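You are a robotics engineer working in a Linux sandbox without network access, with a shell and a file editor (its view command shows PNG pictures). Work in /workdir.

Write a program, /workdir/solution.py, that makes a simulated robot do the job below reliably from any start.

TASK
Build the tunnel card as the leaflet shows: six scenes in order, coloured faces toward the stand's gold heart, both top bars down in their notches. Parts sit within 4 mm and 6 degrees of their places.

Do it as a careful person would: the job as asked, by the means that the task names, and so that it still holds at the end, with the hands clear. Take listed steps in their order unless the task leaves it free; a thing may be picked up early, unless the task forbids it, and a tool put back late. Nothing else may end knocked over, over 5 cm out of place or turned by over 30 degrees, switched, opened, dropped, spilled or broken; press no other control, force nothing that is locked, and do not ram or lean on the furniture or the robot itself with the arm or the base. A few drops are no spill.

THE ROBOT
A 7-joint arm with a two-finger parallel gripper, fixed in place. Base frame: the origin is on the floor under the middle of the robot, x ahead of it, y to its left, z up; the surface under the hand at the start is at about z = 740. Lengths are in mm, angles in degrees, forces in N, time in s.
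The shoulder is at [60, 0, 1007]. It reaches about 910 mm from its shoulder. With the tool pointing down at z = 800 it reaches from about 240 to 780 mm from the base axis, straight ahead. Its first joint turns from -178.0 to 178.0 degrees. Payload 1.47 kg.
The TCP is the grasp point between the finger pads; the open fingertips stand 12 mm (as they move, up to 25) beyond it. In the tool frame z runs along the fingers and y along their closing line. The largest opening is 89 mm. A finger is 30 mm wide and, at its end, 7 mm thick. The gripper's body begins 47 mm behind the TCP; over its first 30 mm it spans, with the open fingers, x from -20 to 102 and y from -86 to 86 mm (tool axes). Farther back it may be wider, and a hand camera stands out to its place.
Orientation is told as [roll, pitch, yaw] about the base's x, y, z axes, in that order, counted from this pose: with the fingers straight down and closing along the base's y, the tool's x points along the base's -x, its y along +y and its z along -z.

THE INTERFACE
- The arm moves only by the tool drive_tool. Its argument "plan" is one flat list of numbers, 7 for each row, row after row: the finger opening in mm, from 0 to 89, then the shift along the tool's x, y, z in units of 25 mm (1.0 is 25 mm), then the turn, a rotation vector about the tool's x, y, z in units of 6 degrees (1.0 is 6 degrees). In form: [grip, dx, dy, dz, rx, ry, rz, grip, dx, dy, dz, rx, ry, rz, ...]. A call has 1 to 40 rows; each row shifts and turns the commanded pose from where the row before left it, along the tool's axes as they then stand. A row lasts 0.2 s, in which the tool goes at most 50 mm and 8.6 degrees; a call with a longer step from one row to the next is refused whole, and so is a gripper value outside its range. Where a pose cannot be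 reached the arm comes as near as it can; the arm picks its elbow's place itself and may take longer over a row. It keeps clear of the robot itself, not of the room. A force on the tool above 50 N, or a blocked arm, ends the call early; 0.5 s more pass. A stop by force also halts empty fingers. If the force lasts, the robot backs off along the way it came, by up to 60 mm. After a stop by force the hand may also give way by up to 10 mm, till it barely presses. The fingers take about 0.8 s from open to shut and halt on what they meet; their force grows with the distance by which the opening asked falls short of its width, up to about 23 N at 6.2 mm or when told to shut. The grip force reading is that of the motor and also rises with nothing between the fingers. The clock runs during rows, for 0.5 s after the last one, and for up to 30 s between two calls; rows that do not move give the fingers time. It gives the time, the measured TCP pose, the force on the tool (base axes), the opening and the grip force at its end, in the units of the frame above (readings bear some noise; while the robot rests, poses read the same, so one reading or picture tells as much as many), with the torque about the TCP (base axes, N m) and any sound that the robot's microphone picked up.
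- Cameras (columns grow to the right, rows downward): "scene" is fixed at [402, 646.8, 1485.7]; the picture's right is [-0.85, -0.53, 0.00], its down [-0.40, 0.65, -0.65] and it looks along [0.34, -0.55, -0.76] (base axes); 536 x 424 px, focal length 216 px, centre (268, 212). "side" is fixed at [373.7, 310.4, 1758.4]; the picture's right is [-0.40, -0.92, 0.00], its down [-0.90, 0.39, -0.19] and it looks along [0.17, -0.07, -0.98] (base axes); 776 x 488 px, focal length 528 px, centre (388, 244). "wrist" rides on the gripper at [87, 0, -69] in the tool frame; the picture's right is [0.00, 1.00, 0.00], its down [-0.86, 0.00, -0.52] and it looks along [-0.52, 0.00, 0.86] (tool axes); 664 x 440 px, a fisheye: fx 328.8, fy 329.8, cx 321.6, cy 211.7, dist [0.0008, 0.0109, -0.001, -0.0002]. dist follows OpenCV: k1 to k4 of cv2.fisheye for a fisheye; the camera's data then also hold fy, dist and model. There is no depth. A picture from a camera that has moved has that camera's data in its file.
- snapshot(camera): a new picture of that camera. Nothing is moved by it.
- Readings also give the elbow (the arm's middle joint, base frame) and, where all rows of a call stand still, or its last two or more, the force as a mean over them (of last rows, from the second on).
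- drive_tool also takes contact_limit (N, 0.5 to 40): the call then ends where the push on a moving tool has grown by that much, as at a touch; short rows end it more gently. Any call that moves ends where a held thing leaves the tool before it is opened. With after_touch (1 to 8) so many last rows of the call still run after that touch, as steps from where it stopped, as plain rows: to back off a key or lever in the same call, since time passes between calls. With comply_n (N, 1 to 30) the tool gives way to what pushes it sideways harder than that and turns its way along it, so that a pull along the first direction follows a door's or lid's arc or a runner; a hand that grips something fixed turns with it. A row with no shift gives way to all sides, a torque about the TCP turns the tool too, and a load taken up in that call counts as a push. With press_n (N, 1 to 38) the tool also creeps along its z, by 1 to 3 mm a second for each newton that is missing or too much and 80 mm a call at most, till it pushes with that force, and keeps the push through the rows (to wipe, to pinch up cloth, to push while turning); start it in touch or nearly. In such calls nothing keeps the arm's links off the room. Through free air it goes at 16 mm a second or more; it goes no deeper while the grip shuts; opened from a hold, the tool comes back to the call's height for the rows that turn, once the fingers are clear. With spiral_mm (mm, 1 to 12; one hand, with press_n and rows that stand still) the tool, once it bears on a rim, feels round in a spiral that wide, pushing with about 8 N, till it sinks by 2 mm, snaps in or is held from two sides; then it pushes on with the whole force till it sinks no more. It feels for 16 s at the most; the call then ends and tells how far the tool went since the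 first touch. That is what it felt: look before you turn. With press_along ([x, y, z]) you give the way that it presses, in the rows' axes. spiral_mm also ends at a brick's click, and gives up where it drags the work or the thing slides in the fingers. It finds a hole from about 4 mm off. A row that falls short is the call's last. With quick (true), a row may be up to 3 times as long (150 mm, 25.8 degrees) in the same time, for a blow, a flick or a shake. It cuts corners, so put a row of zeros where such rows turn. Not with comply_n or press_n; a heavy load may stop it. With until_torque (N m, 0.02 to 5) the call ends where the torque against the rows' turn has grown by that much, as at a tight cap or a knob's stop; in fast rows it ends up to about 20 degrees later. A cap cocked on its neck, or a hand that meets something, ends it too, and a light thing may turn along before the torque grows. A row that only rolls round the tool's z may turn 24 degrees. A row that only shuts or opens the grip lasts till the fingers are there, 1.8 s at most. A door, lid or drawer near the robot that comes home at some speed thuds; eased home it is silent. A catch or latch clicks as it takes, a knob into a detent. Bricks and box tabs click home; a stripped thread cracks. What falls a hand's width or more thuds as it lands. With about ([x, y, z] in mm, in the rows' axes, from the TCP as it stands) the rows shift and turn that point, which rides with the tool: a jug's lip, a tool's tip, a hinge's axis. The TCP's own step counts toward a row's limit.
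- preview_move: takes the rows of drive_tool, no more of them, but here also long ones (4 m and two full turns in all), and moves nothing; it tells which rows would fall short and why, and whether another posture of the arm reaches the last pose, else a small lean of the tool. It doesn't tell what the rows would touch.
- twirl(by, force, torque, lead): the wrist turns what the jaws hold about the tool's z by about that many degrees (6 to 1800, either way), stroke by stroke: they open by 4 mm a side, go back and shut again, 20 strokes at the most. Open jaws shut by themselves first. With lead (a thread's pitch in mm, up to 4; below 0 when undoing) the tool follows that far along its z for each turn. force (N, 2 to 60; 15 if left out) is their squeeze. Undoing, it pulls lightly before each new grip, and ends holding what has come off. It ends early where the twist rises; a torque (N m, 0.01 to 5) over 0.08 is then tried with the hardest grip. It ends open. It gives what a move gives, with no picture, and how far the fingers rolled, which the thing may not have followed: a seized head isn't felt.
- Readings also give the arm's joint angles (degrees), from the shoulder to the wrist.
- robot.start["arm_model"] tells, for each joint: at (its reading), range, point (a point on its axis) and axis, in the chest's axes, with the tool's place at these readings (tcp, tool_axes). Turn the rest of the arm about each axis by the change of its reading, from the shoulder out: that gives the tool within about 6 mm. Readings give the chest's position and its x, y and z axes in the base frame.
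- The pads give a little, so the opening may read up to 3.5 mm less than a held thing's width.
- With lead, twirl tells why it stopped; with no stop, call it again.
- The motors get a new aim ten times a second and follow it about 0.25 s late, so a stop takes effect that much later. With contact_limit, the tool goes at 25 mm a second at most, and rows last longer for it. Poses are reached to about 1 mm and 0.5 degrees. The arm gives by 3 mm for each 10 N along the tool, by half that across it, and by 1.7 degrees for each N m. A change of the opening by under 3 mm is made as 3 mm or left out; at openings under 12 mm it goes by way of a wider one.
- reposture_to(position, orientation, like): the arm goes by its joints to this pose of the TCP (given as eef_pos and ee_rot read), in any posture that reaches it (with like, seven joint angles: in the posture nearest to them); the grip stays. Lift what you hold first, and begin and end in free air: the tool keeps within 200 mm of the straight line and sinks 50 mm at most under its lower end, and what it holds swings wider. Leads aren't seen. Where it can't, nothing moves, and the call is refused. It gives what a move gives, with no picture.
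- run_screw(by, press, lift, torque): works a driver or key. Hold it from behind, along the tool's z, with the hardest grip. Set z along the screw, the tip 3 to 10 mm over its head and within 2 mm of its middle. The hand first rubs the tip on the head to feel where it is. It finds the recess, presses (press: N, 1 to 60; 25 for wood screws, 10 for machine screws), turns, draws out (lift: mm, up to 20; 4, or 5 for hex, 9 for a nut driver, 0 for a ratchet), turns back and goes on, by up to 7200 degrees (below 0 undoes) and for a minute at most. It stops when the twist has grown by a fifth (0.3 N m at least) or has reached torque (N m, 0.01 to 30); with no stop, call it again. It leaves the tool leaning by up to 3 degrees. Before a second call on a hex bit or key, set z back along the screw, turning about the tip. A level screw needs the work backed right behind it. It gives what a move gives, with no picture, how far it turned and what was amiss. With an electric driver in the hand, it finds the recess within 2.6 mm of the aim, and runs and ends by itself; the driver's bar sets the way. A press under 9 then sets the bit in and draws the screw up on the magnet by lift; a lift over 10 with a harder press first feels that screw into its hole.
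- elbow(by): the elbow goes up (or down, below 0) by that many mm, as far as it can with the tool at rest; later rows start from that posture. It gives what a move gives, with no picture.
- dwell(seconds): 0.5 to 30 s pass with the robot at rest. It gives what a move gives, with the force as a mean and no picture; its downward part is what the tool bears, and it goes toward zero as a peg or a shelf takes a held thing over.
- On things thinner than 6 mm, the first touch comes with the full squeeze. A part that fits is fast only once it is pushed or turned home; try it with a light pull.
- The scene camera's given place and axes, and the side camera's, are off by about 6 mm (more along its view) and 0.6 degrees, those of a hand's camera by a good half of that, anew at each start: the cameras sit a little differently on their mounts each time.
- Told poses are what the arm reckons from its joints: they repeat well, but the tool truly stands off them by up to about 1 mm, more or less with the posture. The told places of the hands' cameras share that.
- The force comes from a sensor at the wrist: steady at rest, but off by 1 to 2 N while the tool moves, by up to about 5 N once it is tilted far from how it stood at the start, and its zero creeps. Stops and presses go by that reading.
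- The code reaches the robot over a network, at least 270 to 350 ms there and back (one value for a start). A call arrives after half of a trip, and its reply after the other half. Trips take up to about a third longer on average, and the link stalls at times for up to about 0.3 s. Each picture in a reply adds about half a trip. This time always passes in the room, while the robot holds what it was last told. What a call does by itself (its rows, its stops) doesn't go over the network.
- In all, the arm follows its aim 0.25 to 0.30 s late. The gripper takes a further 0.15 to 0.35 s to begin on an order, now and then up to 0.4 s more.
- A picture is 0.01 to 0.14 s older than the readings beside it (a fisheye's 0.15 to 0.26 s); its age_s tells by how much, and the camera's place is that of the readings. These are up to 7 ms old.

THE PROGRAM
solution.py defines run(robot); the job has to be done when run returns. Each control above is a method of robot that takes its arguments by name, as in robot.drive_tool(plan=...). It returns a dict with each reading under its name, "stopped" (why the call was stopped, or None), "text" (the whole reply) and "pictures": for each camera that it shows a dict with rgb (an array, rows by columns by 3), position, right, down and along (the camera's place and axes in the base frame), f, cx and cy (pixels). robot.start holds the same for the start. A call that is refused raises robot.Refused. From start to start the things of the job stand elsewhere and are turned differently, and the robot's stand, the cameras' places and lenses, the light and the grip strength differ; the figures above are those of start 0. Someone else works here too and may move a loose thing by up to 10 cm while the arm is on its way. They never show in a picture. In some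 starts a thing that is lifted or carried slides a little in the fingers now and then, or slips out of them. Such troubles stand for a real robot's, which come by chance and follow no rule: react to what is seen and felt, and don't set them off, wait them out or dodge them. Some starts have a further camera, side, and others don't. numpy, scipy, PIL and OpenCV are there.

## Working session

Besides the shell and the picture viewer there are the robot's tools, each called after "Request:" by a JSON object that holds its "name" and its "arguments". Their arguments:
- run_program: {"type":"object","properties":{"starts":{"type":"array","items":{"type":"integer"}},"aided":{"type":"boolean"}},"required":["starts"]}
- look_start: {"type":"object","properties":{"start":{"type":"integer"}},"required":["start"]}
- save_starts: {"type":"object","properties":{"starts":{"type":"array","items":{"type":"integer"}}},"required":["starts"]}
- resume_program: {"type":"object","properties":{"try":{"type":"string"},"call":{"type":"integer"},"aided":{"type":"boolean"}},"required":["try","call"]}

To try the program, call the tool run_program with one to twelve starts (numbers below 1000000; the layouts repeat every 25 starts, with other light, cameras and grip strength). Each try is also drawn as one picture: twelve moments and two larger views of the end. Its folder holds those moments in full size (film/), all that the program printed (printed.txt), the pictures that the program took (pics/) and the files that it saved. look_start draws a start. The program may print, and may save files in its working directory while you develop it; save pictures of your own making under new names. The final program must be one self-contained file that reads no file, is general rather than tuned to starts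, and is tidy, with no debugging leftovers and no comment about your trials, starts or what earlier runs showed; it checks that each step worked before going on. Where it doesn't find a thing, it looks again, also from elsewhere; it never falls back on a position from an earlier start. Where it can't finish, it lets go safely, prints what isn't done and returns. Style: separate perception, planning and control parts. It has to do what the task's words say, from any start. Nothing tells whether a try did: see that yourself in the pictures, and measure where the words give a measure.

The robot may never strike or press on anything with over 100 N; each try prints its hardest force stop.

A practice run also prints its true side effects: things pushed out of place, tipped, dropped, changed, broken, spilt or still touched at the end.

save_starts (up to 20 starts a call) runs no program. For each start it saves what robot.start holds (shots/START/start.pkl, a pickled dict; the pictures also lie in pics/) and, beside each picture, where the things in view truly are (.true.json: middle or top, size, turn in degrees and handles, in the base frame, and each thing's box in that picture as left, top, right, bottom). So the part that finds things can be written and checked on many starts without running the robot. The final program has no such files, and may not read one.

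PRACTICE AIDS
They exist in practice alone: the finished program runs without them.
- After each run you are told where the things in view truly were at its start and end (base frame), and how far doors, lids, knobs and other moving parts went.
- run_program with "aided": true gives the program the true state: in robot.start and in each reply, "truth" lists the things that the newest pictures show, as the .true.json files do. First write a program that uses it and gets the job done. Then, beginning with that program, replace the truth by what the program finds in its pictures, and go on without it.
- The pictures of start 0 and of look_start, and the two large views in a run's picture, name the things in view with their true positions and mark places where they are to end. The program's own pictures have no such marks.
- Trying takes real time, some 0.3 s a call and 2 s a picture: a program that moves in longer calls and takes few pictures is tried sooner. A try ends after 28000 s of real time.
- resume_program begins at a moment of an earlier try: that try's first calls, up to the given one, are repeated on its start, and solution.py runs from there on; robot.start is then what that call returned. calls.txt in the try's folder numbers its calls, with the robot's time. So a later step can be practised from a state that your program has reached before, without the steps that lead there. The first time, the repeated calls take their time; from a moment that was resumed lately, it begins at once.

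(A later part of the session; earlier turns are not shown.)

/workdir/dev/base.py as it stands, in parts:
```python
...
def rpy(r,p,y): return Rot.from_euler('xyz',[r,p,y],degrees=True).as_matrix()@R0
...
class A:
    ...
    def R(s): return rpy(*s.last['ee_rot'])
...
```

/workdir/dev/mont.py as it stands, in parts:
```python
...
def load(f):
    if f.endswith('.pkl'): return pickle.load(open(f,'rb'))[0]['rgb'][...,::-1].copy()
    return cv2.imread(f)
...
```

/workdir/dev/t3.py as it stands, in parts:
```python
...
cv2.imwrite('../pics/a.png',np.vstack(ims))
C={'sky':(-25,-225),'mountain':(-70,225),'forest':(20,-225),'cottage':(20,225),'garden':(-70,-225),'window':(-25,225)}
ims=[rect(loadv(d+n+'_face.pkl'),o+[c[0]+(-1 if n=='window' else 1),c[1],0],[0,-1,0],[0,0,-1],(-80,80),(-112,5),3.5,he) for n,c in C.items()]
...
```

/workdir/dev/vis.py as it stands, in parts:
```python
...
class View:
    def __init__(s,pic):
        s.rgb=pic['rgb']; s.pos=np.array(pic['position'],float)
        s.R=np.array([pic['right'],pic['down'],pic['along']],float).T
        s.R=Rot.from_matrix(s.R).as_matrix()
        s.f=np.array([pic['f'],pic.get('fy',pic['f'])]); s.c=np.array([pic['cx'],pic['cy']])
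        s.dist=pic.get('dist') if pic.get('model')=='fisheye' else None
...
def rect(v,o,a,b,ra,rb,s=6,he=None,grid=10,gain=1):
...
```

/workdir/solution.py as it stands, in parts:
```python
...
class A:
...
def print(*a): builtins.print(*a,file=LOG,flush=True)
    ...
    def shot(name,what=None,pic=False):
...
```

View /workdir/pics/a.png

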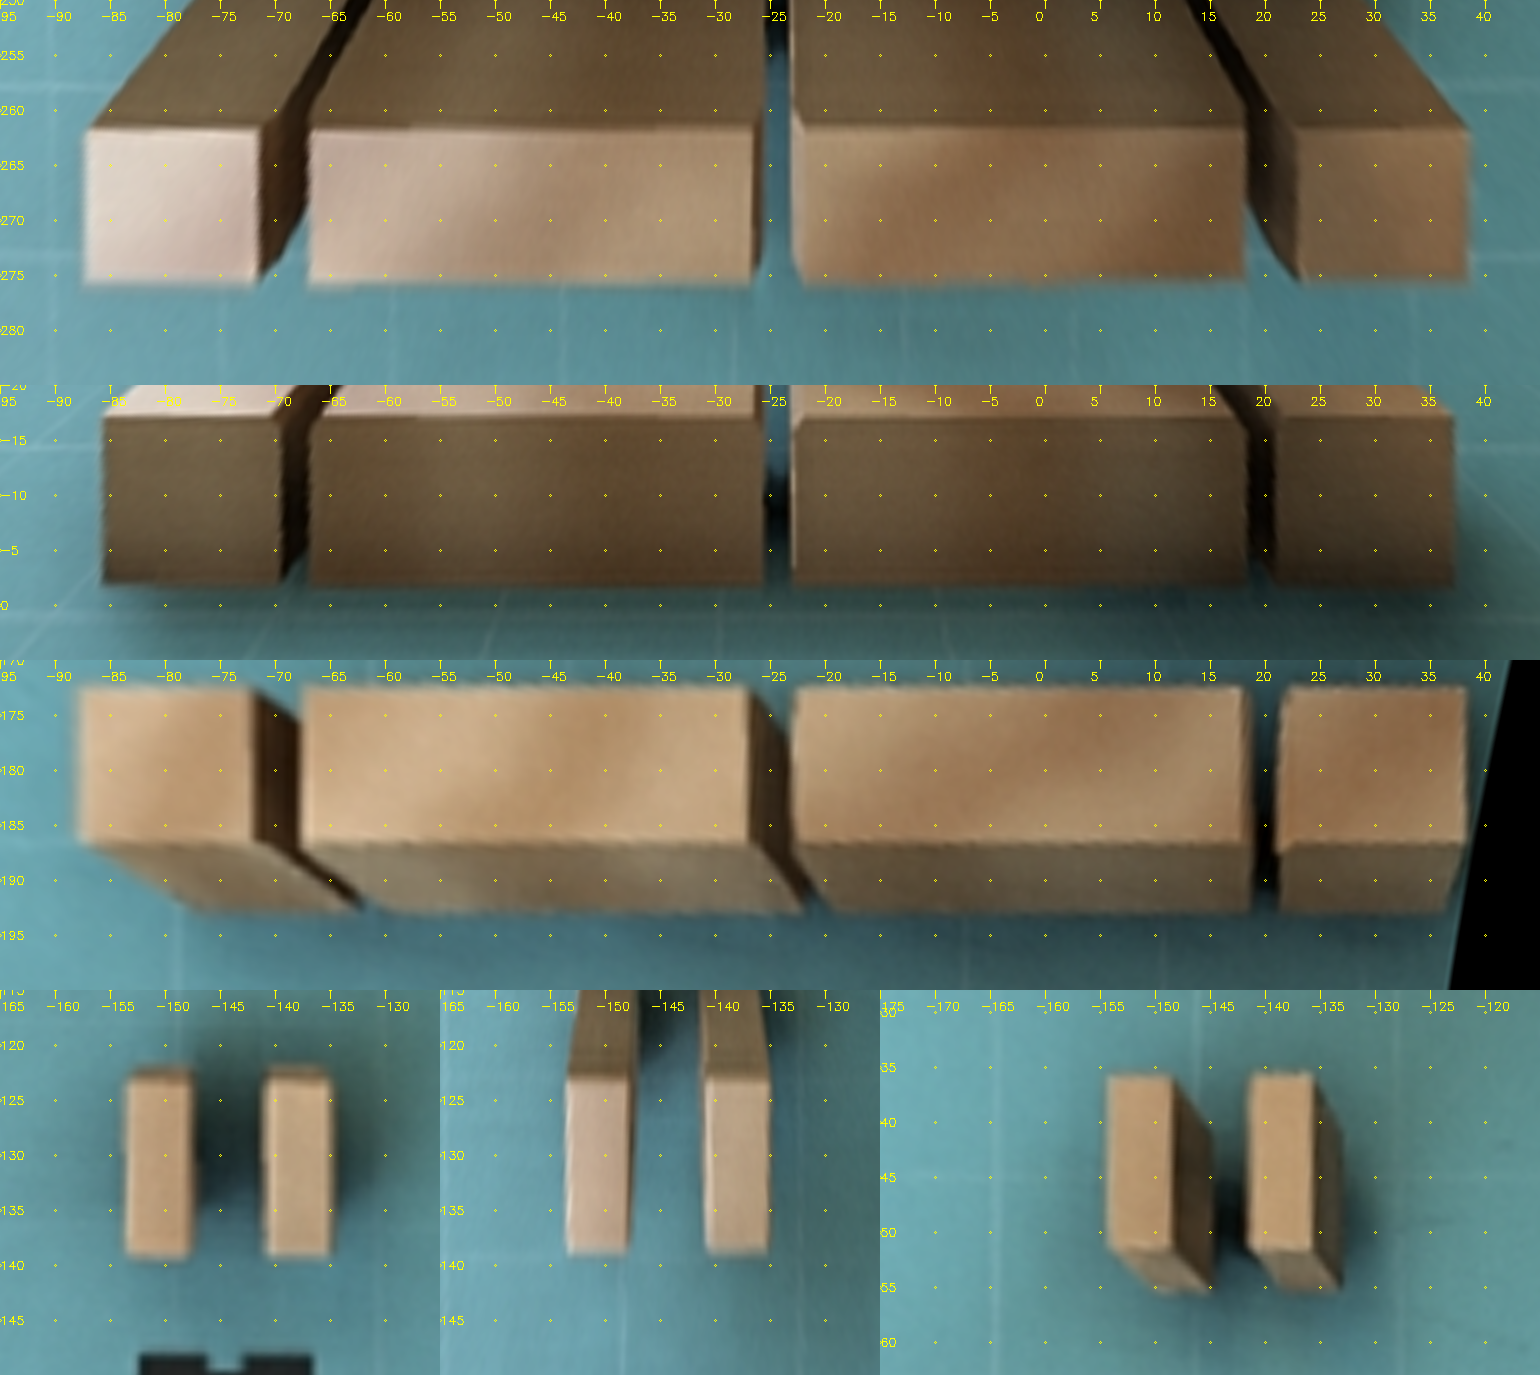

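View /workdir/pics/b.png

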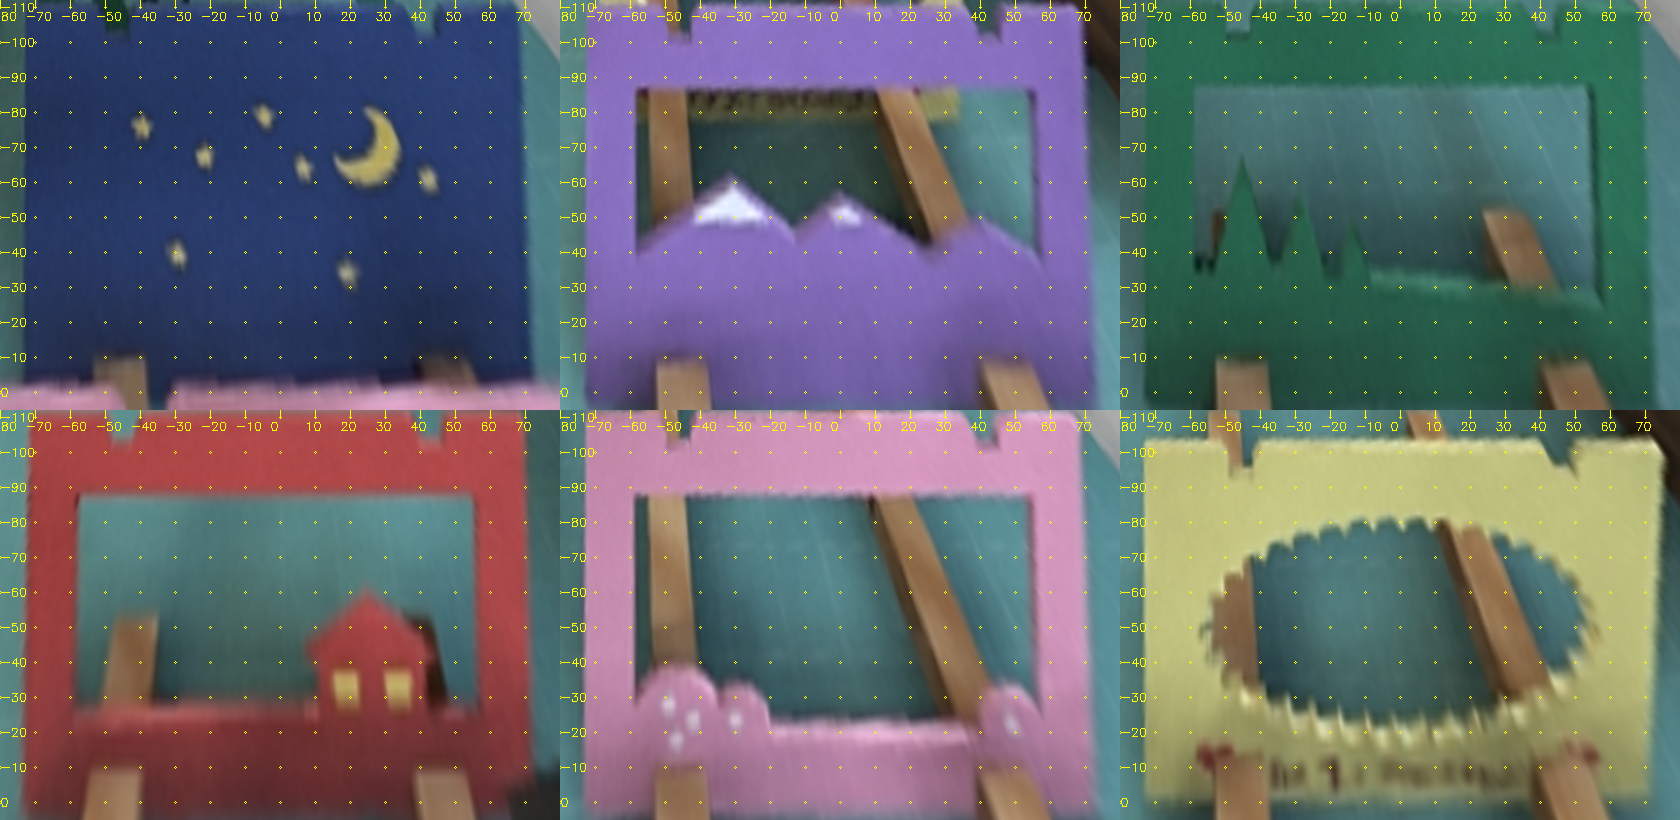

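```bash
cd /workdir/dev; ls ../runs/006_start14/g*.pkl; cat > t4.py <<'E'
from vis import *
from base import rpy
import glob
he=np.load('he14.npy');ims=[]
fs=sorted(glob.glob('../runs/006_start14/g*.pkl'))
for f in [fs[0],fs[len(fs)//2],fs[-1]]:
    pic,p,r=pickle.load(open(f,'rb'))[:3];v=View(pic);R=rpy(*r)
    ims.append(np.hstack([rect(v,p+R[:,0]*x,R[:,1],-R[:,2],(-10,95),(-32,65),5,he,gain=2) for x in (15,5,-10)]))
cv2.imwrite('../pics/a.png',np.vstack(ims))
E
python t4.py
```

```text
../runs/006_start14/g0.pkl
../runs/006_start14/g12.pkl
../runs/006_start14/g20.pkl
../runs/006_start14/g40.pkl
../runs/006_start14/g6.pkl
../runs/006_start14/g89.pkl
```

View /workdir/pics/a.png

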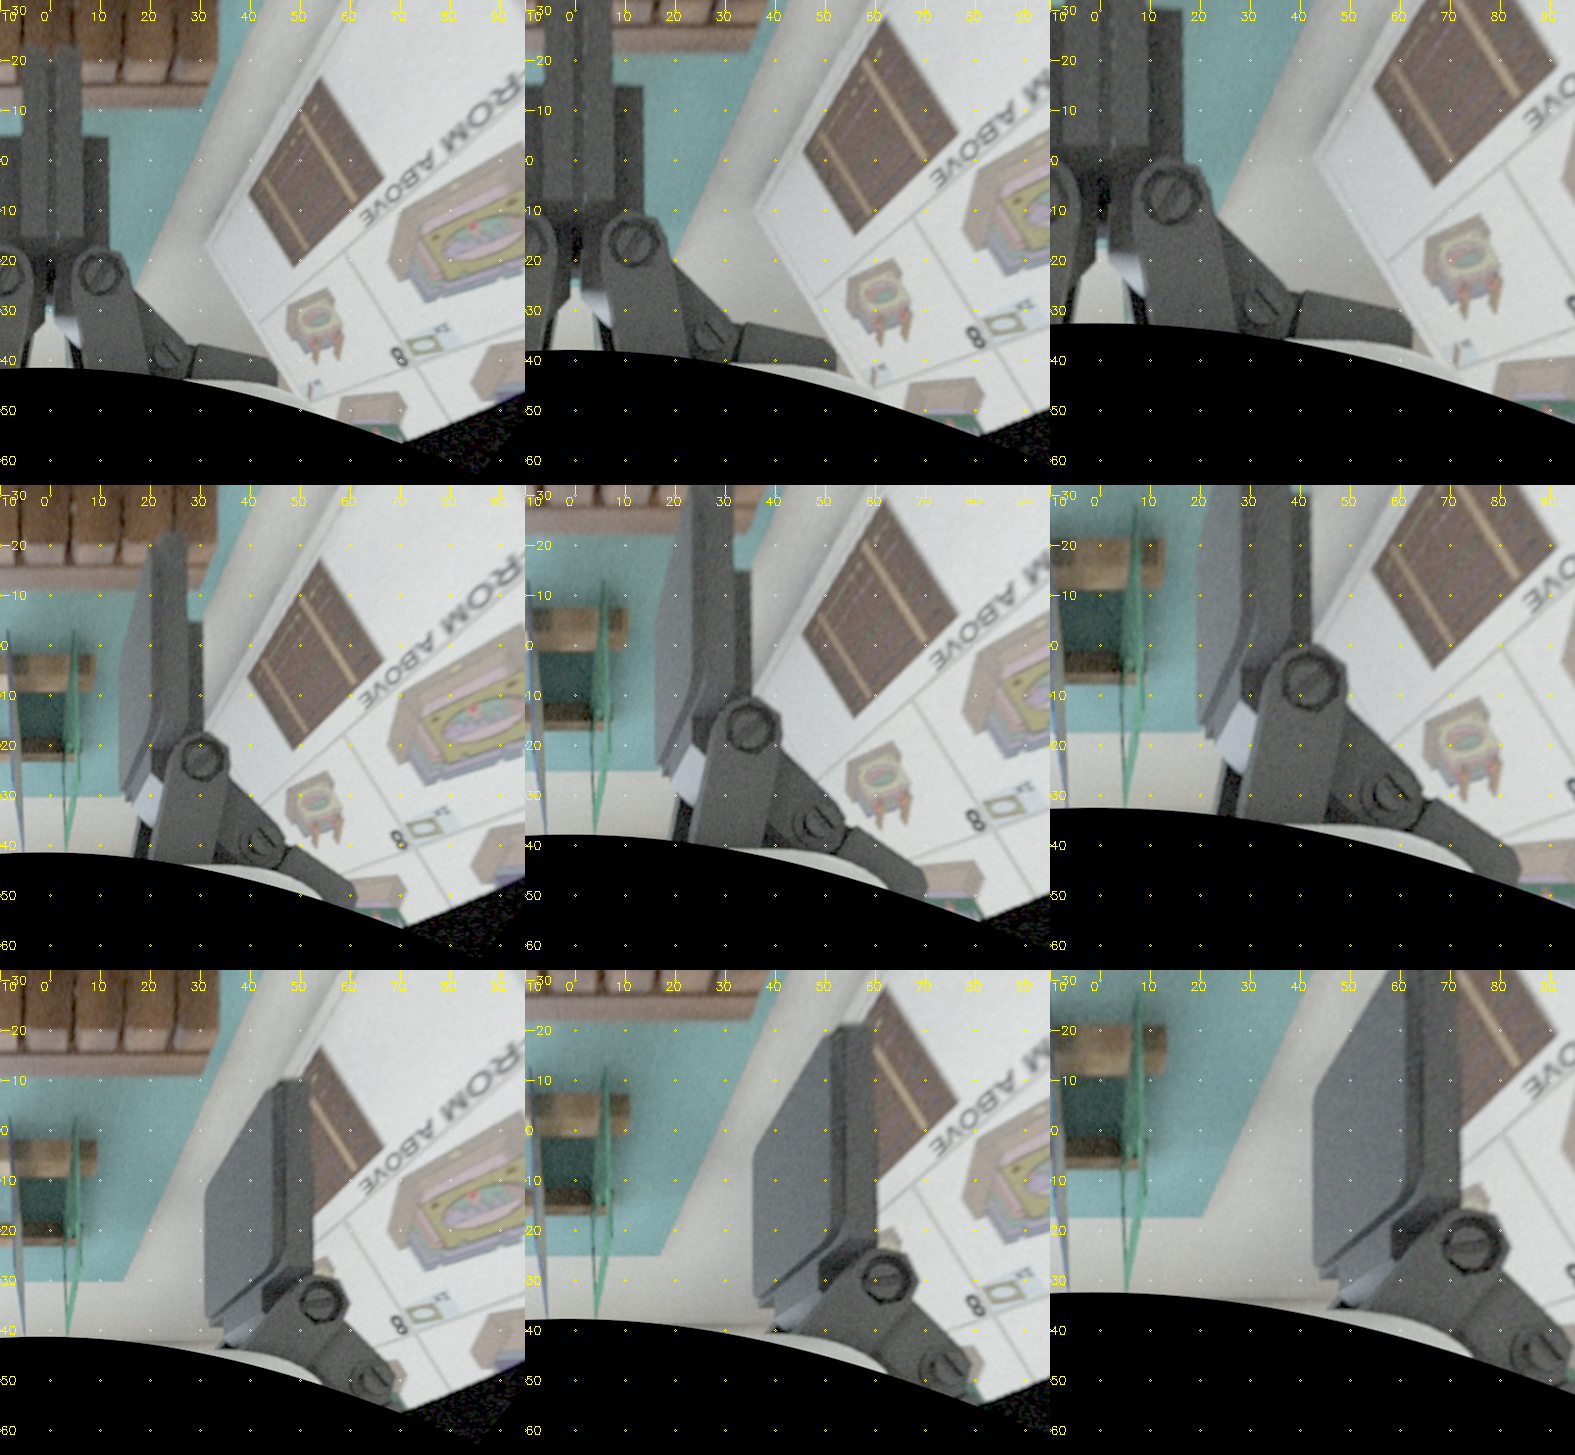

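```bash
mkdir -p /workdir/src; cd /workdir/src; cat > 1_geometry.py <<'E'
"""Builds the tunnel card: six scenes into the stand's grooves, then two bars into their notches.

The file has five parts: geometry, the kit, perception, planning and control.
Lengths are in mm, angles in degrees, and a pose is a 4 x 4 matrix.
"""
from collections import namedtuple
from itertools import product

import cv2
import numpy as np
from numpy.linalg import inv, norm
from scipy.optimize import least_squares, linear_sum_assignment
from scipy.spatial.transform import Rotation

# ======================================================================================
# Geometry
# ======================================================================================

X, Y, Z = np.eye(3)


def frame(position=(0, 0, 0), axes=np.eye(3)):
    pose = np.eye(4)
    pose[:3, :3], pose[:3, 3] = axes, position
    return pose


def shift(x=0.0, y=0.0, z=0.0):
    return frame((x, y, z))


def turn(x=0.0, y=0.0, z=0.0):
    """The turn by a rotation vector."""
    return frame(axes=Rotation.from_rotvec((x, y, z), degrees=True).as_matrix())


def motion(six):
    """The pose made of a shift and a rotation vector."""
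    return shift(*six[:3]) @ turn(*six[3:])


def rotation_vector(axes):
    return Rotation.from_matrix(axes).as_rotvec(degrees=True)


def difference(a, b):
    """Distance and angle between two poses."""
    return norm(a[:3, 3] - b[:3, 3]), norm(rotation_vector(a[:3, :3].T @ b[:3, :3]))


def carry(pose, points):
    return np.asarray(points, float) @ pose[:3, :3].T + pose[:3, 3]


def unit(vectors):
    return vectors / (norm(vectors, axis=-1, keepdims=True) + 1e-12)


def angle_between(a, b):
    return np.degrees(np.arccos(np.clip(unit(a) @ unit(b), -1, 1)))


def raised(pose, height):
    return shift(z=height) @ pose


def turned_about(pose, point, rotation):
    return shift(*point) @ turn(*rotation) @ shift(*-point) @ pose


def interpolate(start, goal, step, angle):
    """Evenly spaced poses after start, up to and including goal."""
    way = goal[:3, 3] - start[:3, 3]
    spin = rotation_vector(start[:3, :3].T @ goal[:3, :3])
    count = int(max(1, np.ceil(norm(way) / step), np.ceil(norm(spin) / angle)))
    return [shift(*way * part) @ start @ turn(*spin * part) for part in np.arange(1, count + 1) / count]


class Boxes:
    """A shape made of oriented boxes."""

    def __init__(self, centre, axes, half):
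        self.centre, self.axes, self.half = centre, axes, half

    @classmethod
    def spanning(cls, *spans):
        """From rows of (x0, x1, y0, y1, z0, z1)."""
        ends = np.array(spans, float).reshape(-1, 3, 2)
        return cls(ends.mean(2), np.tile(np.eye(3), (len(ends), 1, 1)), np.ptp(ends, axis=2) / 2)

    @classmethod
    def joined(cls, shapes):
        shapes = list(shapes) or [cls.spanning()]
        return cls(*(np.concatenate([getattr(shape, name) for shape in shapes])
                     for name in ("centre", "axes", "half")))

    def __add__(self, other):
        return Boxes.joined([self, other])

    def placed(self, pose):
        return Boxes(carry(pose, self.centre), pose[:3, :3] @ self.axes, self.half)

    def heights(self):
        """Lowest and highest z."""
        extent = (np.abs(self.axes[:, 2]) * self.half).sum(1)
        return (self.centre[:, 2] - extent).min(), (self.centre[:, 2] + extent).max()

    def gap(self, other):
        """Least distance to another shape, by separating axes; negative where they overlap."""
        offset = other.centre[None] - self.centre[:, None]
        rough = np.abs(np.einsum("mnk,nkj->mnj", offset, other.axes)) - other.half
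        rough = rough.max(2) - norm(self.half, axis=1)[:, None]
        i, j = np.nonzero(rough < 20)
        if not len(i):
            return 20.0
        mine, theirs = self.axes[i].transpose(0, 2, 1), other.axes[j].transpose(0, 2, 1)
        crossed = np.cross(mine[:, :, None], theirs[:, None]).reshape(-1, 9, 3)
        tests = unit(np.concatenate([mine, theirs, crossed + 1e-6 * mine[:, :1]], axis=1))
        apart = (np.abs(tests @ offset[i, j, :, None]) - np.abs(tests @ self.axes[i]) @ self.half[i, :, None]
                 - np.abs(tests @ other.axes[j]) @ other.half[j, :, None])
        return min(20.0, apart.max(1).min())

    def crossed(self, eye, points, margin=0.0, beyond=False):
        """Which lines of sight to these points (or on beyond them) meet the shape."""
        met = np.zeros(len(points), bool)
        for centre, axes, half in zip(self.centre, self.axes, self.half + margin):
            origin, ways = (eye - centre) @ axes, (points - eye) @ axes + 1e-9
            near, far = (-half - origin) / ways, (half - origin) / ways
            enters, leaves = np.minimum(near, far).max(1), np.maximum(near, far).min(1)
            met |= (leaves > np.maximum(enters, 0)) & (beyond | (enters < 1))
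        return met

    def edge_samples(self, spacing):
        """Points along all edges, and the edges' directions."""
        points, directions = [], []
        for centre, axes, half in zip(self.centre, self.axes, self.half):
            for k, a, b in product(range(3), (-1, 1), (-1, 1)):
                count = min(int((2 * half[k] - 4) // spacing) + 1, 45)
                if count > 0:
                    local = np.tile(np.roll([0, a, b], k) * half, (count, 1))
                    local[:, k] = ((np.arange(count) + 0.5) / count * 2 - 1) * (half[k] - 1)
                    points.append(centre + local @ axes.T)
                    directions.append(np.tile(axes[:, k], (count, 1)))
        return np.vstack(points), np.vstack(directions)


E
cat > 2_kit.py <<'E'
# ======================================================================================
# The kit and the hand
# ======================================================================================

TABLE_HEIGHT = 740.0
BOARD_THICKNESS = 9.0
BOARD_HALF = np.array([165.0, 380.0])
TABLE_FRONT = -190.0                      # along the board's x, which points away from the robot
RAIL_HEIGHT = 16.0
RACKS = (-225.0, 225.0)                   # along the board's y
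RACK_SLOTS = (-10.0, 35.0, 80.0)          # along the board's x
BAR_HOLDERS = ((-85.0, -88.0), (-85.0, 88.0))

STAND_FLOOR, STAND_WALL = 22.0, 52.0      # heights; the stand's x points away from its heart
GROOVE_PITCH = 22.0
HEART = np.array([-74.0, 0.0, 13.0])
NOTCH_OFFSET = 45.0
CARD_SIZE, BAR_SIZE = (144.0, 105.0, 2.0), (136.0, 32.0, 6.0)
BAR_ABOVE_CARDS = 13.0
LEAFLET_ORDER = (("sky", "navy"), ("mountain", "purple"), ("forest", "green"),
                 ("cottage", "red"), ("garden", "pink"), ("window", "yellow"))

# A plate's x runs along its long side, its y to its top edge, its z out of its coloured face.
FACING_FRONT = frame(axes=np.column_stack([-Y, Z, -X]))


class Body:
    """A rigid thing: its shape, the colours it shows and where it is believed to be."""

    def __init__(self, name, shape, colours, pose=None):
        self.name, self.shape, self.colours, self.pose = name, shape, colours, pose
        self.edges = shape.edge_samples(4.0)

    @property
    def boxes(self):
        return self.shape.placed(self.pose)

    def colours_from(self, eye):
        """The colours it shows to an eye given in its own frame."""
        return self.colours


class Plate(Body):
    """A scene card or a top bar, with its seat in the stand's frame."""

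    def __init__(self, name, size, colour, seat):
        self.half = np.array(size) / 2
        super().__init__(name, Boxes.spanning(np.outer(self.half, (-1, 1))), (colour,))
        self.is_card = colour != "timber"
        self.seat = seat
        self.seated = False

    def colours_from(self, eye):
        return self.colours + (("grey",) if self.is_card and eye[2] < 0 else ())

    def standing(self, place):
        """Its pose upright on a place, facing that place's -x."""
        return place @ shift(z=self.half[1]) @ FACING_FRONT

    def solid_points(self):
        """Points sure to be material: a card's frame, or a bar's back."""
        w, h = self.half[:2]
        rows = (h - 11, h - 17, 4 - h, 14 - h) if self.is_card else (h - 3, h - 11, h - 18)
        points = [(u, v, 0) for u in np.linspace(3 - w, w - 3, 11) for v in rows]
        return np.array(points + [(u, v, 0) for u in (3 - w, w - 3) for v in np.linspace(3 - h, h - 3, 7)])

    def notch_points(self):
        """Points inside its notches."""
        if self.is_card:
            return np.array([(side * NOTCH_OFFSET + u, self.half[1] - v, 0)
                             for side, u, v in product((-1, 1), (-1.5, 0, 1.5), (2, 3.5, 5))])
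        return np.array([((k - 2.5) * GROOVE_PITCH, v - self.half[1], 0) for k in range(6) for v in (1.5, 3)])


class Scene:
    """Everything on the table, as far as it is known."""

    def __init__(self):
        (depth, length), top = BOARD_HALF, -BOARD_THICKNESS
        self.board = Body("board", Boxes.spanning((-depth, depth, -length, length, top, 0)), ("teal",))
        rails = [(-27.5, 97.5, y + side - 7, y + side + 7, 0, RAIL_HEIGHT) for y in RACKS for side in (-45, 45)]
        holders = [(x + a - 3, x + a + 3, y + b - 8, y + b + 8, 0, 12)
                   for (x, y), a, b in product(BAR_HOLDERS, (-6.3, 6.3), (-44, 44))]
        self.fixtures = Body("racks", Boxes.spanning(*rails, *holders), ("timber", "grey"))
        self.stand = Body("stand", Boxes.spanning((-74, 74, -84, 84, 0, STAND_FLOOR),
                                                  (-74, 74, 66, 84, STAND_FLOOR, STAND_WALL),
                                                  (-74, 74, -84, -66, STAND_FLOOR, STAND_WALL)), ("timber", "grey"))
        card_top = STAND_FLOOR + CARD_SIZE[1]
        self.cards = [Plate(name + " card", CARD_SIZE, colour,
                            shift((2.5 - k) * GROOVE_PITCH, 0, card_top - CARD_SIZE[1] / 2) @ FACING_FRONT)
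                      for k, (name, colour) in enumerate(LEAFLET_ORDER)]
        self.bars = [Plate(name + " bar", BAR_SIZE, "timber",
                           shift(0, side * NOTCH_OFFSET, card_top + BAR_ABOVE_CARDS - BAR_SIZE[1] / 2)
                           @ turn(z=90) @ FACING_FRONT)
                     for name, side in (("right", -1), ("left", 1))]
        self.parts = self.cards + self.bars
        self.table = Boxes.spanning((TABLE_FRONT, 600, -900, 900, top - 40, top))
        # The hand stays in front of the leaflet, which leans back behind the board, and near the board's ends.
        leaflet = Boxes.spanning((0, 200, -320, 320, 0, 300)).placed(shift(depth + 22, 0, top) @ turn(y=19))
        self.bounds = leaflet + Boxes.spanning((-400, 600, -900, -length - 290, -50, 600),
                                               (-400, 600, length + 290, 900, -50, 600))

    @property
    def level(self):
        """Height of the board's top."""
        return self.board.pose[2, 3]

    def set_board(self, pose):
        self.board.pose = self.fixtures.pose = pose

    def set_stand(self, pose):
        """Seated parts go along with the stand."""
        for part in self.parts:
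            if part.seated:
                part.pose = pose @ inv(self.stand.pose) @ part.pose
        self.stand.pose = pose

    def things(self, without=()):
        """The boxes of all that stands on the board."""
        return Boxes.joined(body.boxes for body in [self.fixtures, self.stand] + self.parts
                            if body.pose is not None and body not in without)

    def obstacles(self, without=()):
        return self.things(without) + (self.board.shape + self.table + self.bounds).placed(self.board.pose)


TOOL_DOWN = frame(axes=np.diag([-1.0, 1.0, -1.0]))
CAMERA_IN_TOOL = np.array([87.0, 0.0, -69.0])


def fingertip(opening):
    """How far the fingertips stand beyond the TCP: the fingers swing on links of 55 mm."""
    return np.sqrt(55.0 ** 2 - (opening / 2 - 8.2) ** 2) - 29.7


def finger_shape(opening):
    """Pads, ribs and links of both fingers in the tool frame."""
    # Half width; from and to outward of the pad's face; from and to along z from the tip.
    pieces = ((16, 0, 6.5, -42, 0), (8, 6.5, 13.5, -45, -10), (19, 3, 20, -100, -39),
              (8, 20, 33, -70, -51), (8, 33, 52, -110, -58))
    face, tip = opening / 2, fingertip(opening)
    return Boxes.spanning(*[(-width, width, side * (face + a), side * (face + b), tip + c, tip + d)
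                            for width, a, b, c, d in pieces for side in (-1, 1)])


GRIPPER_BODY = Boxes.spanning((-38, 38, -56, 56, -150, -66))
CAMERA_AND_WRIST = Boxes.spanning((38, 104, -26, 26, -110, -47), (-52, 52, -52, 52, -280, -150))


def hand_shape(opening):
    return finger_shape(opening) + GRIPPER_BODY + CAMERA_AND_WRIST


E
cat > 3_perception.py <<'E'
# ======================================================================================
# Perception
# ======================================================================================

# Hues as (log red/green, log blue/green), counted from the board's teal to cancel the light's cast.
HUES = (("teal", 0.02, -0.01), ("grey", 0.39, -0.03), ("timber", 0.60, -0.32), ("timber", 0.74, -0.20),
        ("navy", 0.15, 0.41), ("purple", 0.56, 0.41), ("green", -0.26, -0.25), ("red", 1.15, -0.03),
        ("pink", 0.77, 0.15), ("yellow", 0.40, -0.47))
TYPICAL_TEAL = np.array([-0.37, 0.03, 4.85], np.float32)

Edges = namedtuple("Edges", "picture points pixels normals missed")
Fit = namedtuple("Fit", "pose hits misses doubt")


class Picture:
    """A picture with its camera, and each pixel's colour class."""

    def __init__(self, shot, mount=np.eye(4), hand=None):
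        axes = np.column_stack([shot["right"], shot["down"], shot["along"]])
        self.told = frame(shot["position"], Rotation.from_matrix(axes).as_matrix())
        self.pose = self.told @ mount
        self.focal = np.array([shot["f"], shot.get("fy", shot["f"])])
        self.centre = np.array([shot["cx"], shot["cy"]])
        self.lens = np.r_[1.0, shot["dist"]] if shot.get("model") == "fisheye" else None
        self.hand = hand or Boxes.spanning()
        self.rgb = np.asarray(shot["rgb"], np.float32)
        self.size = np.array(self.rgb.shape[1::-1])
        logs = np.log(cv2.GaussianBlur(self.rgb, (0, 0), 0.8) + 8)
        tone = np.dstack([logs[..., 0] - logs[..., 1], logs[..., 2] - logs[..., 1], logs.mean(2)])
        teal = (tone[..., 0] < -0.24) & (np.abs(tone[..., 1]) < 0.17)
        tone -= np.median(tone[teal], axis=0) if teal.sum() > 1500 else TYPICAL_TEAL
        self.hue = np.argmin([(tone[..., 0] - a) ** 2 + (tone[..., 1] - b) ** 2 for _, a, b in HUES], axis=0)
        self.brightness = tone[..., 2].copy()

    @property
    def eye(self):
        return self.pose[:3, 3]

    def mask(self, *colours):
        return np.array([name in colours for name, _, _ in HUES])[self.hue]

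    def _bend(self, angle):
        return angle * np.polynomial.polynomial.polyval(angle ** 2, self.lens)

    def project(self, points, camera=None):
        camera = self.pose if camera is None else camera
        local = (points - camera[:3, 3]) @ camera[:3, :3]
        if self.lens is None:
            return local[..., :2] / local[..., 2:] * self.focal + self.centre
        radius = norm(local[..., :2], axis=-1, keepdims=True) + 1e-9
        return local[..., :2] / radius * self._bend(np.arctan2(radius, local[..., 2:])) * self.focal + self.centre

    def rays(self, pixels):
        flat = (pixels - self.centre) / self.focal
        if self.lens is None:
            return unit(np.c_[flat, np.ones(len(flat))]) @ self.pose[:3, :3].T
        angles = np.linspace(0, 1.6, 200)
        angle = np.interp(norm(flat, axis=1), self._bend(angles), angles)
        return np.c_[unit(flat) * np.sin(angle)[:, None], np.cos(angle)] @ self.pose[:3, :3].T

    def on_level(self, pixels, height):
        """Where the pixels' rays come down to a height."""
        rays = self.rays(pixels)
        return self.eye + rays * (height - self.eye[2]) / np.minimum(rays[:, 2:], -0.05)

    def holds(self, pixels, border=8):
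        inside = ((pixels > border) & (pixels < self.size - border)).all(-1)
        return inside if self.lens is None else inside & (norm((pixels - self.centre) / self.focal, axis=-1) < 1.0)

    def sees(self, points, screens):
        return self.holds(self.project(points)) & ~(screens + self.hand).crossed(self.eye, points, margin=2.5)

    def share(self, mask, points, screens):
        """How many of the points that are in sight lie on the mask, and how many are in sight."""
        seen = points[self.sees(points, screens)]
        return np.array([sample(mask, self.project(seen)).sum() if len(seen) else 0.0, len(seen)])


def sample(image, pixels):
    grid = pixels.reshape(-1, pixels.shape[-2], 2).astype(np.float32)
    values = cv2.remap(image.astype(np.float32, copy=False), grid, None, cv2.INTER_LINEAR)
    return values.reshape(pixels.shape[:-1] + image.shape[2:])


def pixels_of(mask):
    return np.argwhere(mask)[:, ::-1].astype(float)


def opened(mask, size):
    return cv2.morphologyEx(mask.astype(np.uint8), cv2.MORPH_OPEN, np.ones((size, size), np.uint8)) > 0


# ---- Fine poses, from the outlines of known shapes


def find_steps(picture, colours, pixels, normals, reach, against=None):
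    """Finds where the colours end along each normal. Gives the places, which count, and where the colours lack."""
    offsets = np.arange(-reach - 4, reach + 4.1, 0.5)
    lines = pixels[:, None] + offsets[:, None] * normals[:, None]
    own = sample(picture.mask(*colours), lines)
    other = 1 - own if against is None else sample(picture.mask(*against), lines)
    inside, outside = (own[:, 2:-14] + own[:, 4:-12]) / 2, (other[:, 12:-4] + other[:, 14:-2]) / 2
    rows = np.arange(len(pixels))
    best = (inside + outside - 0.02 * np.abs(offsets[8:-8])).argmax(1)
    across = normals[:, None, ::-1] * (1, -1)
    profile = np.mean([sample(picture.rgb, lines + side * across) for side in (-1, 0, 1)], axis=0)
    window = profile[rows[:, None], best[:, None] + np.arange(1, 16)]
    contrast = window[:, -1] - window[:, 0]
    blend = ((window - window[:, :1]) * contrast[:, None]).sum(2) / ((contrast ** 2).sum(1)[:, None] + 1e-6)
    place = offsets[best + 8] + 3.5 - 0.5 * (blend.clip(-0.2, 1.2).sum(1) - 0.5)
    found = (inside[rows, best] > 0.7) & (outside[rows, best] > 0.45) & (norm(contrast, axis=1) > 14)
    lacking = own[:, len(offsets) // 2 - 7:len(offsets) // 2 - 2].max(1) < 0.3
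    return pixels + place[:, None] * normals, found, lacking


def find_edges(picture, body, pose, screens, reach):
    """Looks for a body's outline near where this pose puts it."""
    eye = carry(inv(pose), picture.eye)
    points, along = body.edges
    outward = unit(np.cross(along, points - eye))
    one_side, other_side = (body.shape.crossed(eye, points + side * outward, beyond=True) for side in (0.3, -0.3))
    outward[one_side] *= -1
    keep = (one_side != other_side) & ~body.shape.crossed(eye, points + 2.5 * outward, beyond=True)
    keep &= body.shape.crossed(eye, points - 2.5 * outward, beyond=True)
    keep &= picture.sees(carry(pose, points), screens)
    if not keep.any():
        return Edges(picture, np.zeros((0, 3)), np.zeros((0, 2)), np.zeros((0, 2)), 0)
    points = points[keep]
    pixels, ahead, out = (picture.project(carry(pose, points + 0.5 * way)) for way in (0, along[keep], outward[keep]))
    normals = unit(ahead - pixels)[:, ::-1] * (1, -1)
    normals *= np.sign(((out - pixels) * normals).sum(1, keepdims=True))
    against = None if isinstance(body, Plate) else ("grey",) if "teal" in body.colours else ("teal",)
    places, found, lacking = find_steps(picture, body.colours_from(eye), pixels, normals, reach, against)
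    return Edges(picture, points[found], places[found], normals[found], int(lacking.sum()))


def edge_errors(edges, pose, camera=None):
    return ((edges.picture.project(carry(pose, edges.points), camera) - edges.pixels) * edges.normals).sum(1)


def refine(body, guess, pictures, screens, spread, pivot=(0, 0, 0)):
    """Fits a body's outline to the pictures; spread tells how far each freedom may be from the guess."""
    def pose(scaled):
        return guess @ shift(*pivot) @ motion(scaled * spread) @ inv(shift(*pivot))

    def errors(scaled):
        return np.concatenate([edge_errors(edges, pose(scaled)) for edges in found])

    state = np.zeros(6)
    for reach, scale in ((12, 3.0), (6, 1.0), (2.5, 0.6), (1.5, 0.6)):
        found = [find_edges(picture, body, pose(state), screens, reach) for picture in pictures]
        result = least_squares(lambda scaled: np.r_[errors(scaled), scaled], state, loss="soft_l1", f_scale=scale)
        state = result.x
    slope = result.jac[:-6] / spread
    doubt = np.sqrt(np.diag(inv(slope.T @ slope + np.diag(1 / np.square(spread)))))
    return Fit(pose(state), int((np.abs(errors(state)) < 1.3).sum()), sum(edges.missed for edges in found), doubt)


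def is_sound(fit, hits=25, doubt=1.0):
    return fit.hits >= hits and fit.misses <= 0.15 * fit.hits and fit.doubt[:3].max() < doubt


def calibrate(scene, pictures):
    """Fits the board, the stand and the hand camera's mount together. Gives the mount and the stand's fit."""
    board, stand = scene.board.pose, scene.stand.pose
    spread = np.array([20, 20, 5, 20, 20, 5, 5, 4, 4, 6, 0.4, 0.4, 0.4])

    def unpack(scaled):
        v = scaled * spread
        on_board = board @ motion([v[0], v[1], v[6], 0, 0, v[2]])
        return {scene.board: on_board, scene.fixtures: on_board,
                scene.stand: stand @ motion([v[3], v[4], v[6], 0, 0, v[5]])}, motion(v[7:])

    def errors(scaled):
        poses, mount = unpack(scaled)
        return np.concatenate([edge_errors(edges, poses[body], edges.picture.told @ mount)
                               * (1.0 if body is scene.stand else 0.5) for body, edges in found] + [scaled])

    state = np.zeros(len(spread))
    for reach, scale in ((14, 3.0), (7, 1.0), (3, 0.5), (1.5, 0.5)):
        found = [(body, find_edges(picture, body, pose, scene.things([body]), reach))
                 for picture in pictures for body, pose in unpack(state)[0].items()]
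        state = least_squares(errors, state, loss="soft_l1", f_scale=scale).x
        poses, mount = unpack(state)
        for picture in pictures:
            picture.pose = picture.told @ mount
    scene.set_board(poses[scene.board])
    scene.set_stand(poses[scene.stand])
    return mount


# ---- Rough poses, from coloured areas


def find_board(pictures):
    """The pose of the largest teal area on the table, and its size; None if there is none."""
    cell, span = 5.0, 1300.0
    grid = np.zeros((int(2 * span / cell),) * 2, np.uint8)
    for picture in pictures:
        points = picture.on_level(pixels_of(opened(picture.mask("teal"), 3)), TABLE_HEIGHT + BOARD_THICKNESS)
        cells = ((points[norm(points[:, :2], axis=1) < span - cell, :2] + span) / cell).astype(int)
        grid[cells[:, 1], cells[:, 0]] = 1
    grid = opened(cv2.morphologyEx(grid, cv2.MORPH_CLOSE, np.ones((3, 3), np.uint8)), 3)
    count, labels, stats, _ = cv2.connectedComponentsWithStats(grid.astype(np.uint8))
    if count < 2 or stats[1:, cv2.CC_STAT_AREA].max() * cell ** 2 < 20000:
        return None
    area = pixels_of(labels == 1 + stats[1:, cv2.CC_STAT_AREA].argmax())
    centre, size, heading = cv2.minAreaRect(((area + 0.5) * cell - span).astype(np.float32))
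    pose = shift(*centre, TABLE_HEIGHT + BOARD_THICKNESS) @ turn(z=heading + (90 if size[0] > size[1] else 0))
    return pose if pose[:2, 0] @ pose[:2, 3] > 0 else pose @ turn(z=180), np.sort(size)


E
cat > ../dev/load.py <<'E'
import glob,pickle,sys,time
exec(''.join(open(f).read() for f in sorted(glob.glob('/workdir/src/[0-9]_*.py'))))
np.set_printoptions(suppress=True,legacy='1.25',linewidth=160,precision=2)
def tool(p,r): return frame(p,Rotation.from_euler('xyz',r,degrees=True).as_matrix())@TOOL_DOWN
def loadp(f,mount=np.eye(4),w=0):
    d=pickle.load(open(f,'rb')); T=tool(d[1],d[2])
    pic=Picture(d[0],mount,(finger_shape(w)+GRIPPER_BODY).placed(T)); pic.tool=T; pic.truth=d[3] if len(d)>3 else None
    return pic
def six(T): return np.r_[T[:3,3],rotation_vector(T[:3,:3])]
PAL={'teal':(150,150,0),'grey':(128,128,128),'timber':(20,90,160),'navy':(160,0,0),'purple':(200,0,150),'green':(0,160,0),'red':(0,0,255),'pink':(200,150,255),'yellow':(0,255,255)}
def labels(pic): return np.array([PAL[n] for n,_,_ in HUES],np.uint8)[pic.hue]
def draw(pic,boxes,im=None,col=(0,255,255),s=1):
    if im is None: im=cv2.resize(pic.rgb[...,::-1].astype(np.uint8),None,fx=s,fy=s,interpolation=cv2.INTER_CUBIC)
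    P,_=boxes.edge_samples(3.0)
    for u in pic.project(P):
        if np.isfinite(u).all() and abs(u).max()<2000: cv2.circle(im,(int(round((u[0]+.5)*s-.5)),int(round((u[1]+.5)*s-.5))),0,col,-1)
    return im
def sheet(ims,cols,f='/workdir/pics/a.png',sc=1):
    ims=list(ims)
    while len(ims)%cols: ims.append(np.zeros_like(ims[0]))
    im=np.vstack([np.hstack(ims[i:i+cols]) for i in range(0,len(ims),cols)])
    cv2.imwrite(f,cv2.resize(im,None,fx=sc,fy=sc,interpolation=cv2.INTER_AREA))
E
cd ../dev; cat > t5.py <<'E'
exec(open('load.py').read())
import json
for s in range(25):
    d=pickle.load(open(f'../shots/{s}/start.pkl','rb'))
    th=[t for f in glob.glob(f'../shots/{s}/pics/*.true.json') for t in json.load(open(f))['things'] if t['name'].startswith('sky')]
    c=np.array(th[0]['centre'])+[23-60,225,0]
    t=time.time();P=[Picture(p) for p in d['pictures'].values()]
    r=find_board(P)
    print(s,list(d['pictures']),(six(r[0])[:2]-c[:2]).round(),six(r[0])[5].round(1),r[1].round(),round(time.time()-t,2))
fs=['009_start0/o0','009_start7/o0','009_start13/window_pre','009_start16/bar1_pre','009_start11/window_LOST','011_start19/c3']
ims=[]
for f in fs:
    p=loadp(f'../runs/{f}.pkl'); ims+=[draw(p,p.hand),labels(p)]
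sheet(ims,4,sc=.7)
E
python t5.py
```

```text
0 ['scene', 'wrist', 'side'] [ 3. -8.] -0.0 [345. 780.] 0.27
1 ['scene', 'wrist', 'side'] [-4.  2.] -0.0 [340. 770.] 0.26
2 ['scene', 'wrist', 'side'] [-4. -3.] 0.0 [330. 770.] 0.19
3 ['scene', 'wrist', 'side'] [6. 0.] -0.0 [350. 765.] 0.18
4 ['scene', 'wrist', 'side'] [3. 2.] -0.0 [335. 770.] 0.17
5 ['scene', 'wrist', 'side'] [ 0. -5.] 0.0 [340. 775.] 0.18
6 ['scene', 'wrist', 'side'] [ 0. -8.] 0.0 [340. 780.] 0.21
7 ['scene', 'wrist', 'side'] [ 0. -5.] -0.0 [330. 765.] 0.18
8 ['scene', 'wrist', 'side'] [0. 2.] 0.0 [340. 770.] 0.2
9 ['scene', 'wrist', 'side'] [-2.  8.] -0.0 [345. 780.] 0.18
10 ['scene', 'wrist', 'side'] [3. 8.] -0.0 [345. 780.] 0.17
11 ['scene', 'wrist', 'side'] [3. 0.] 0.4 [341. 776.] 0.19
12 ['scene', 'wrist', 'side'] [0. 2.] -0.0 [340. 760.] 0.2
13 ['scene', 'wrist', 'side'] [-7.  5.] -0.0 [335. 765.] 0.25
14 ['scene', 'wrist', 'side'] [ 3. -8.] -0.0 [345. 800.] 0.23
15 ['scene', 'wrist', 'side'] [-2.  2.] 0.0 [335. 760.] 0.18
16 ['scene', 'wrist', 'side'] [-4.  2.] -0.0 [330. 770.] 0.2
17 ['scene', 'wrist', 'side'] [-2. -8.] -0.0 [345. 760.] 0.2
18 ['scene', 'wrist', 'side'] [-2.  2.] 0.0 [345. 770.] 0.19
19 ['scene', 'wrist', 'side'] [-2.  0.] -0.0 [335. 765.] 0.2
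20 ['scene', 'wrist', 'side'] [ 1. -0.] -0.4 [337. 767.] 0.2
21 ['scene', 'wrist', 'side'] [-2. -5.] -0.0 [335. 765.] 0.21
22 ['scene', 'wrist', 'side'] [-2.  5.] -0.0 [345. 765.] 0.17
23 ['scene', 'wrist', 'side'] [-2. -7.] 0.5 [332. 773.] 0.18
24 ['scene', 'wrist', 'side'] [0. 2.] -0.0 [340. 760.] 0.22
```

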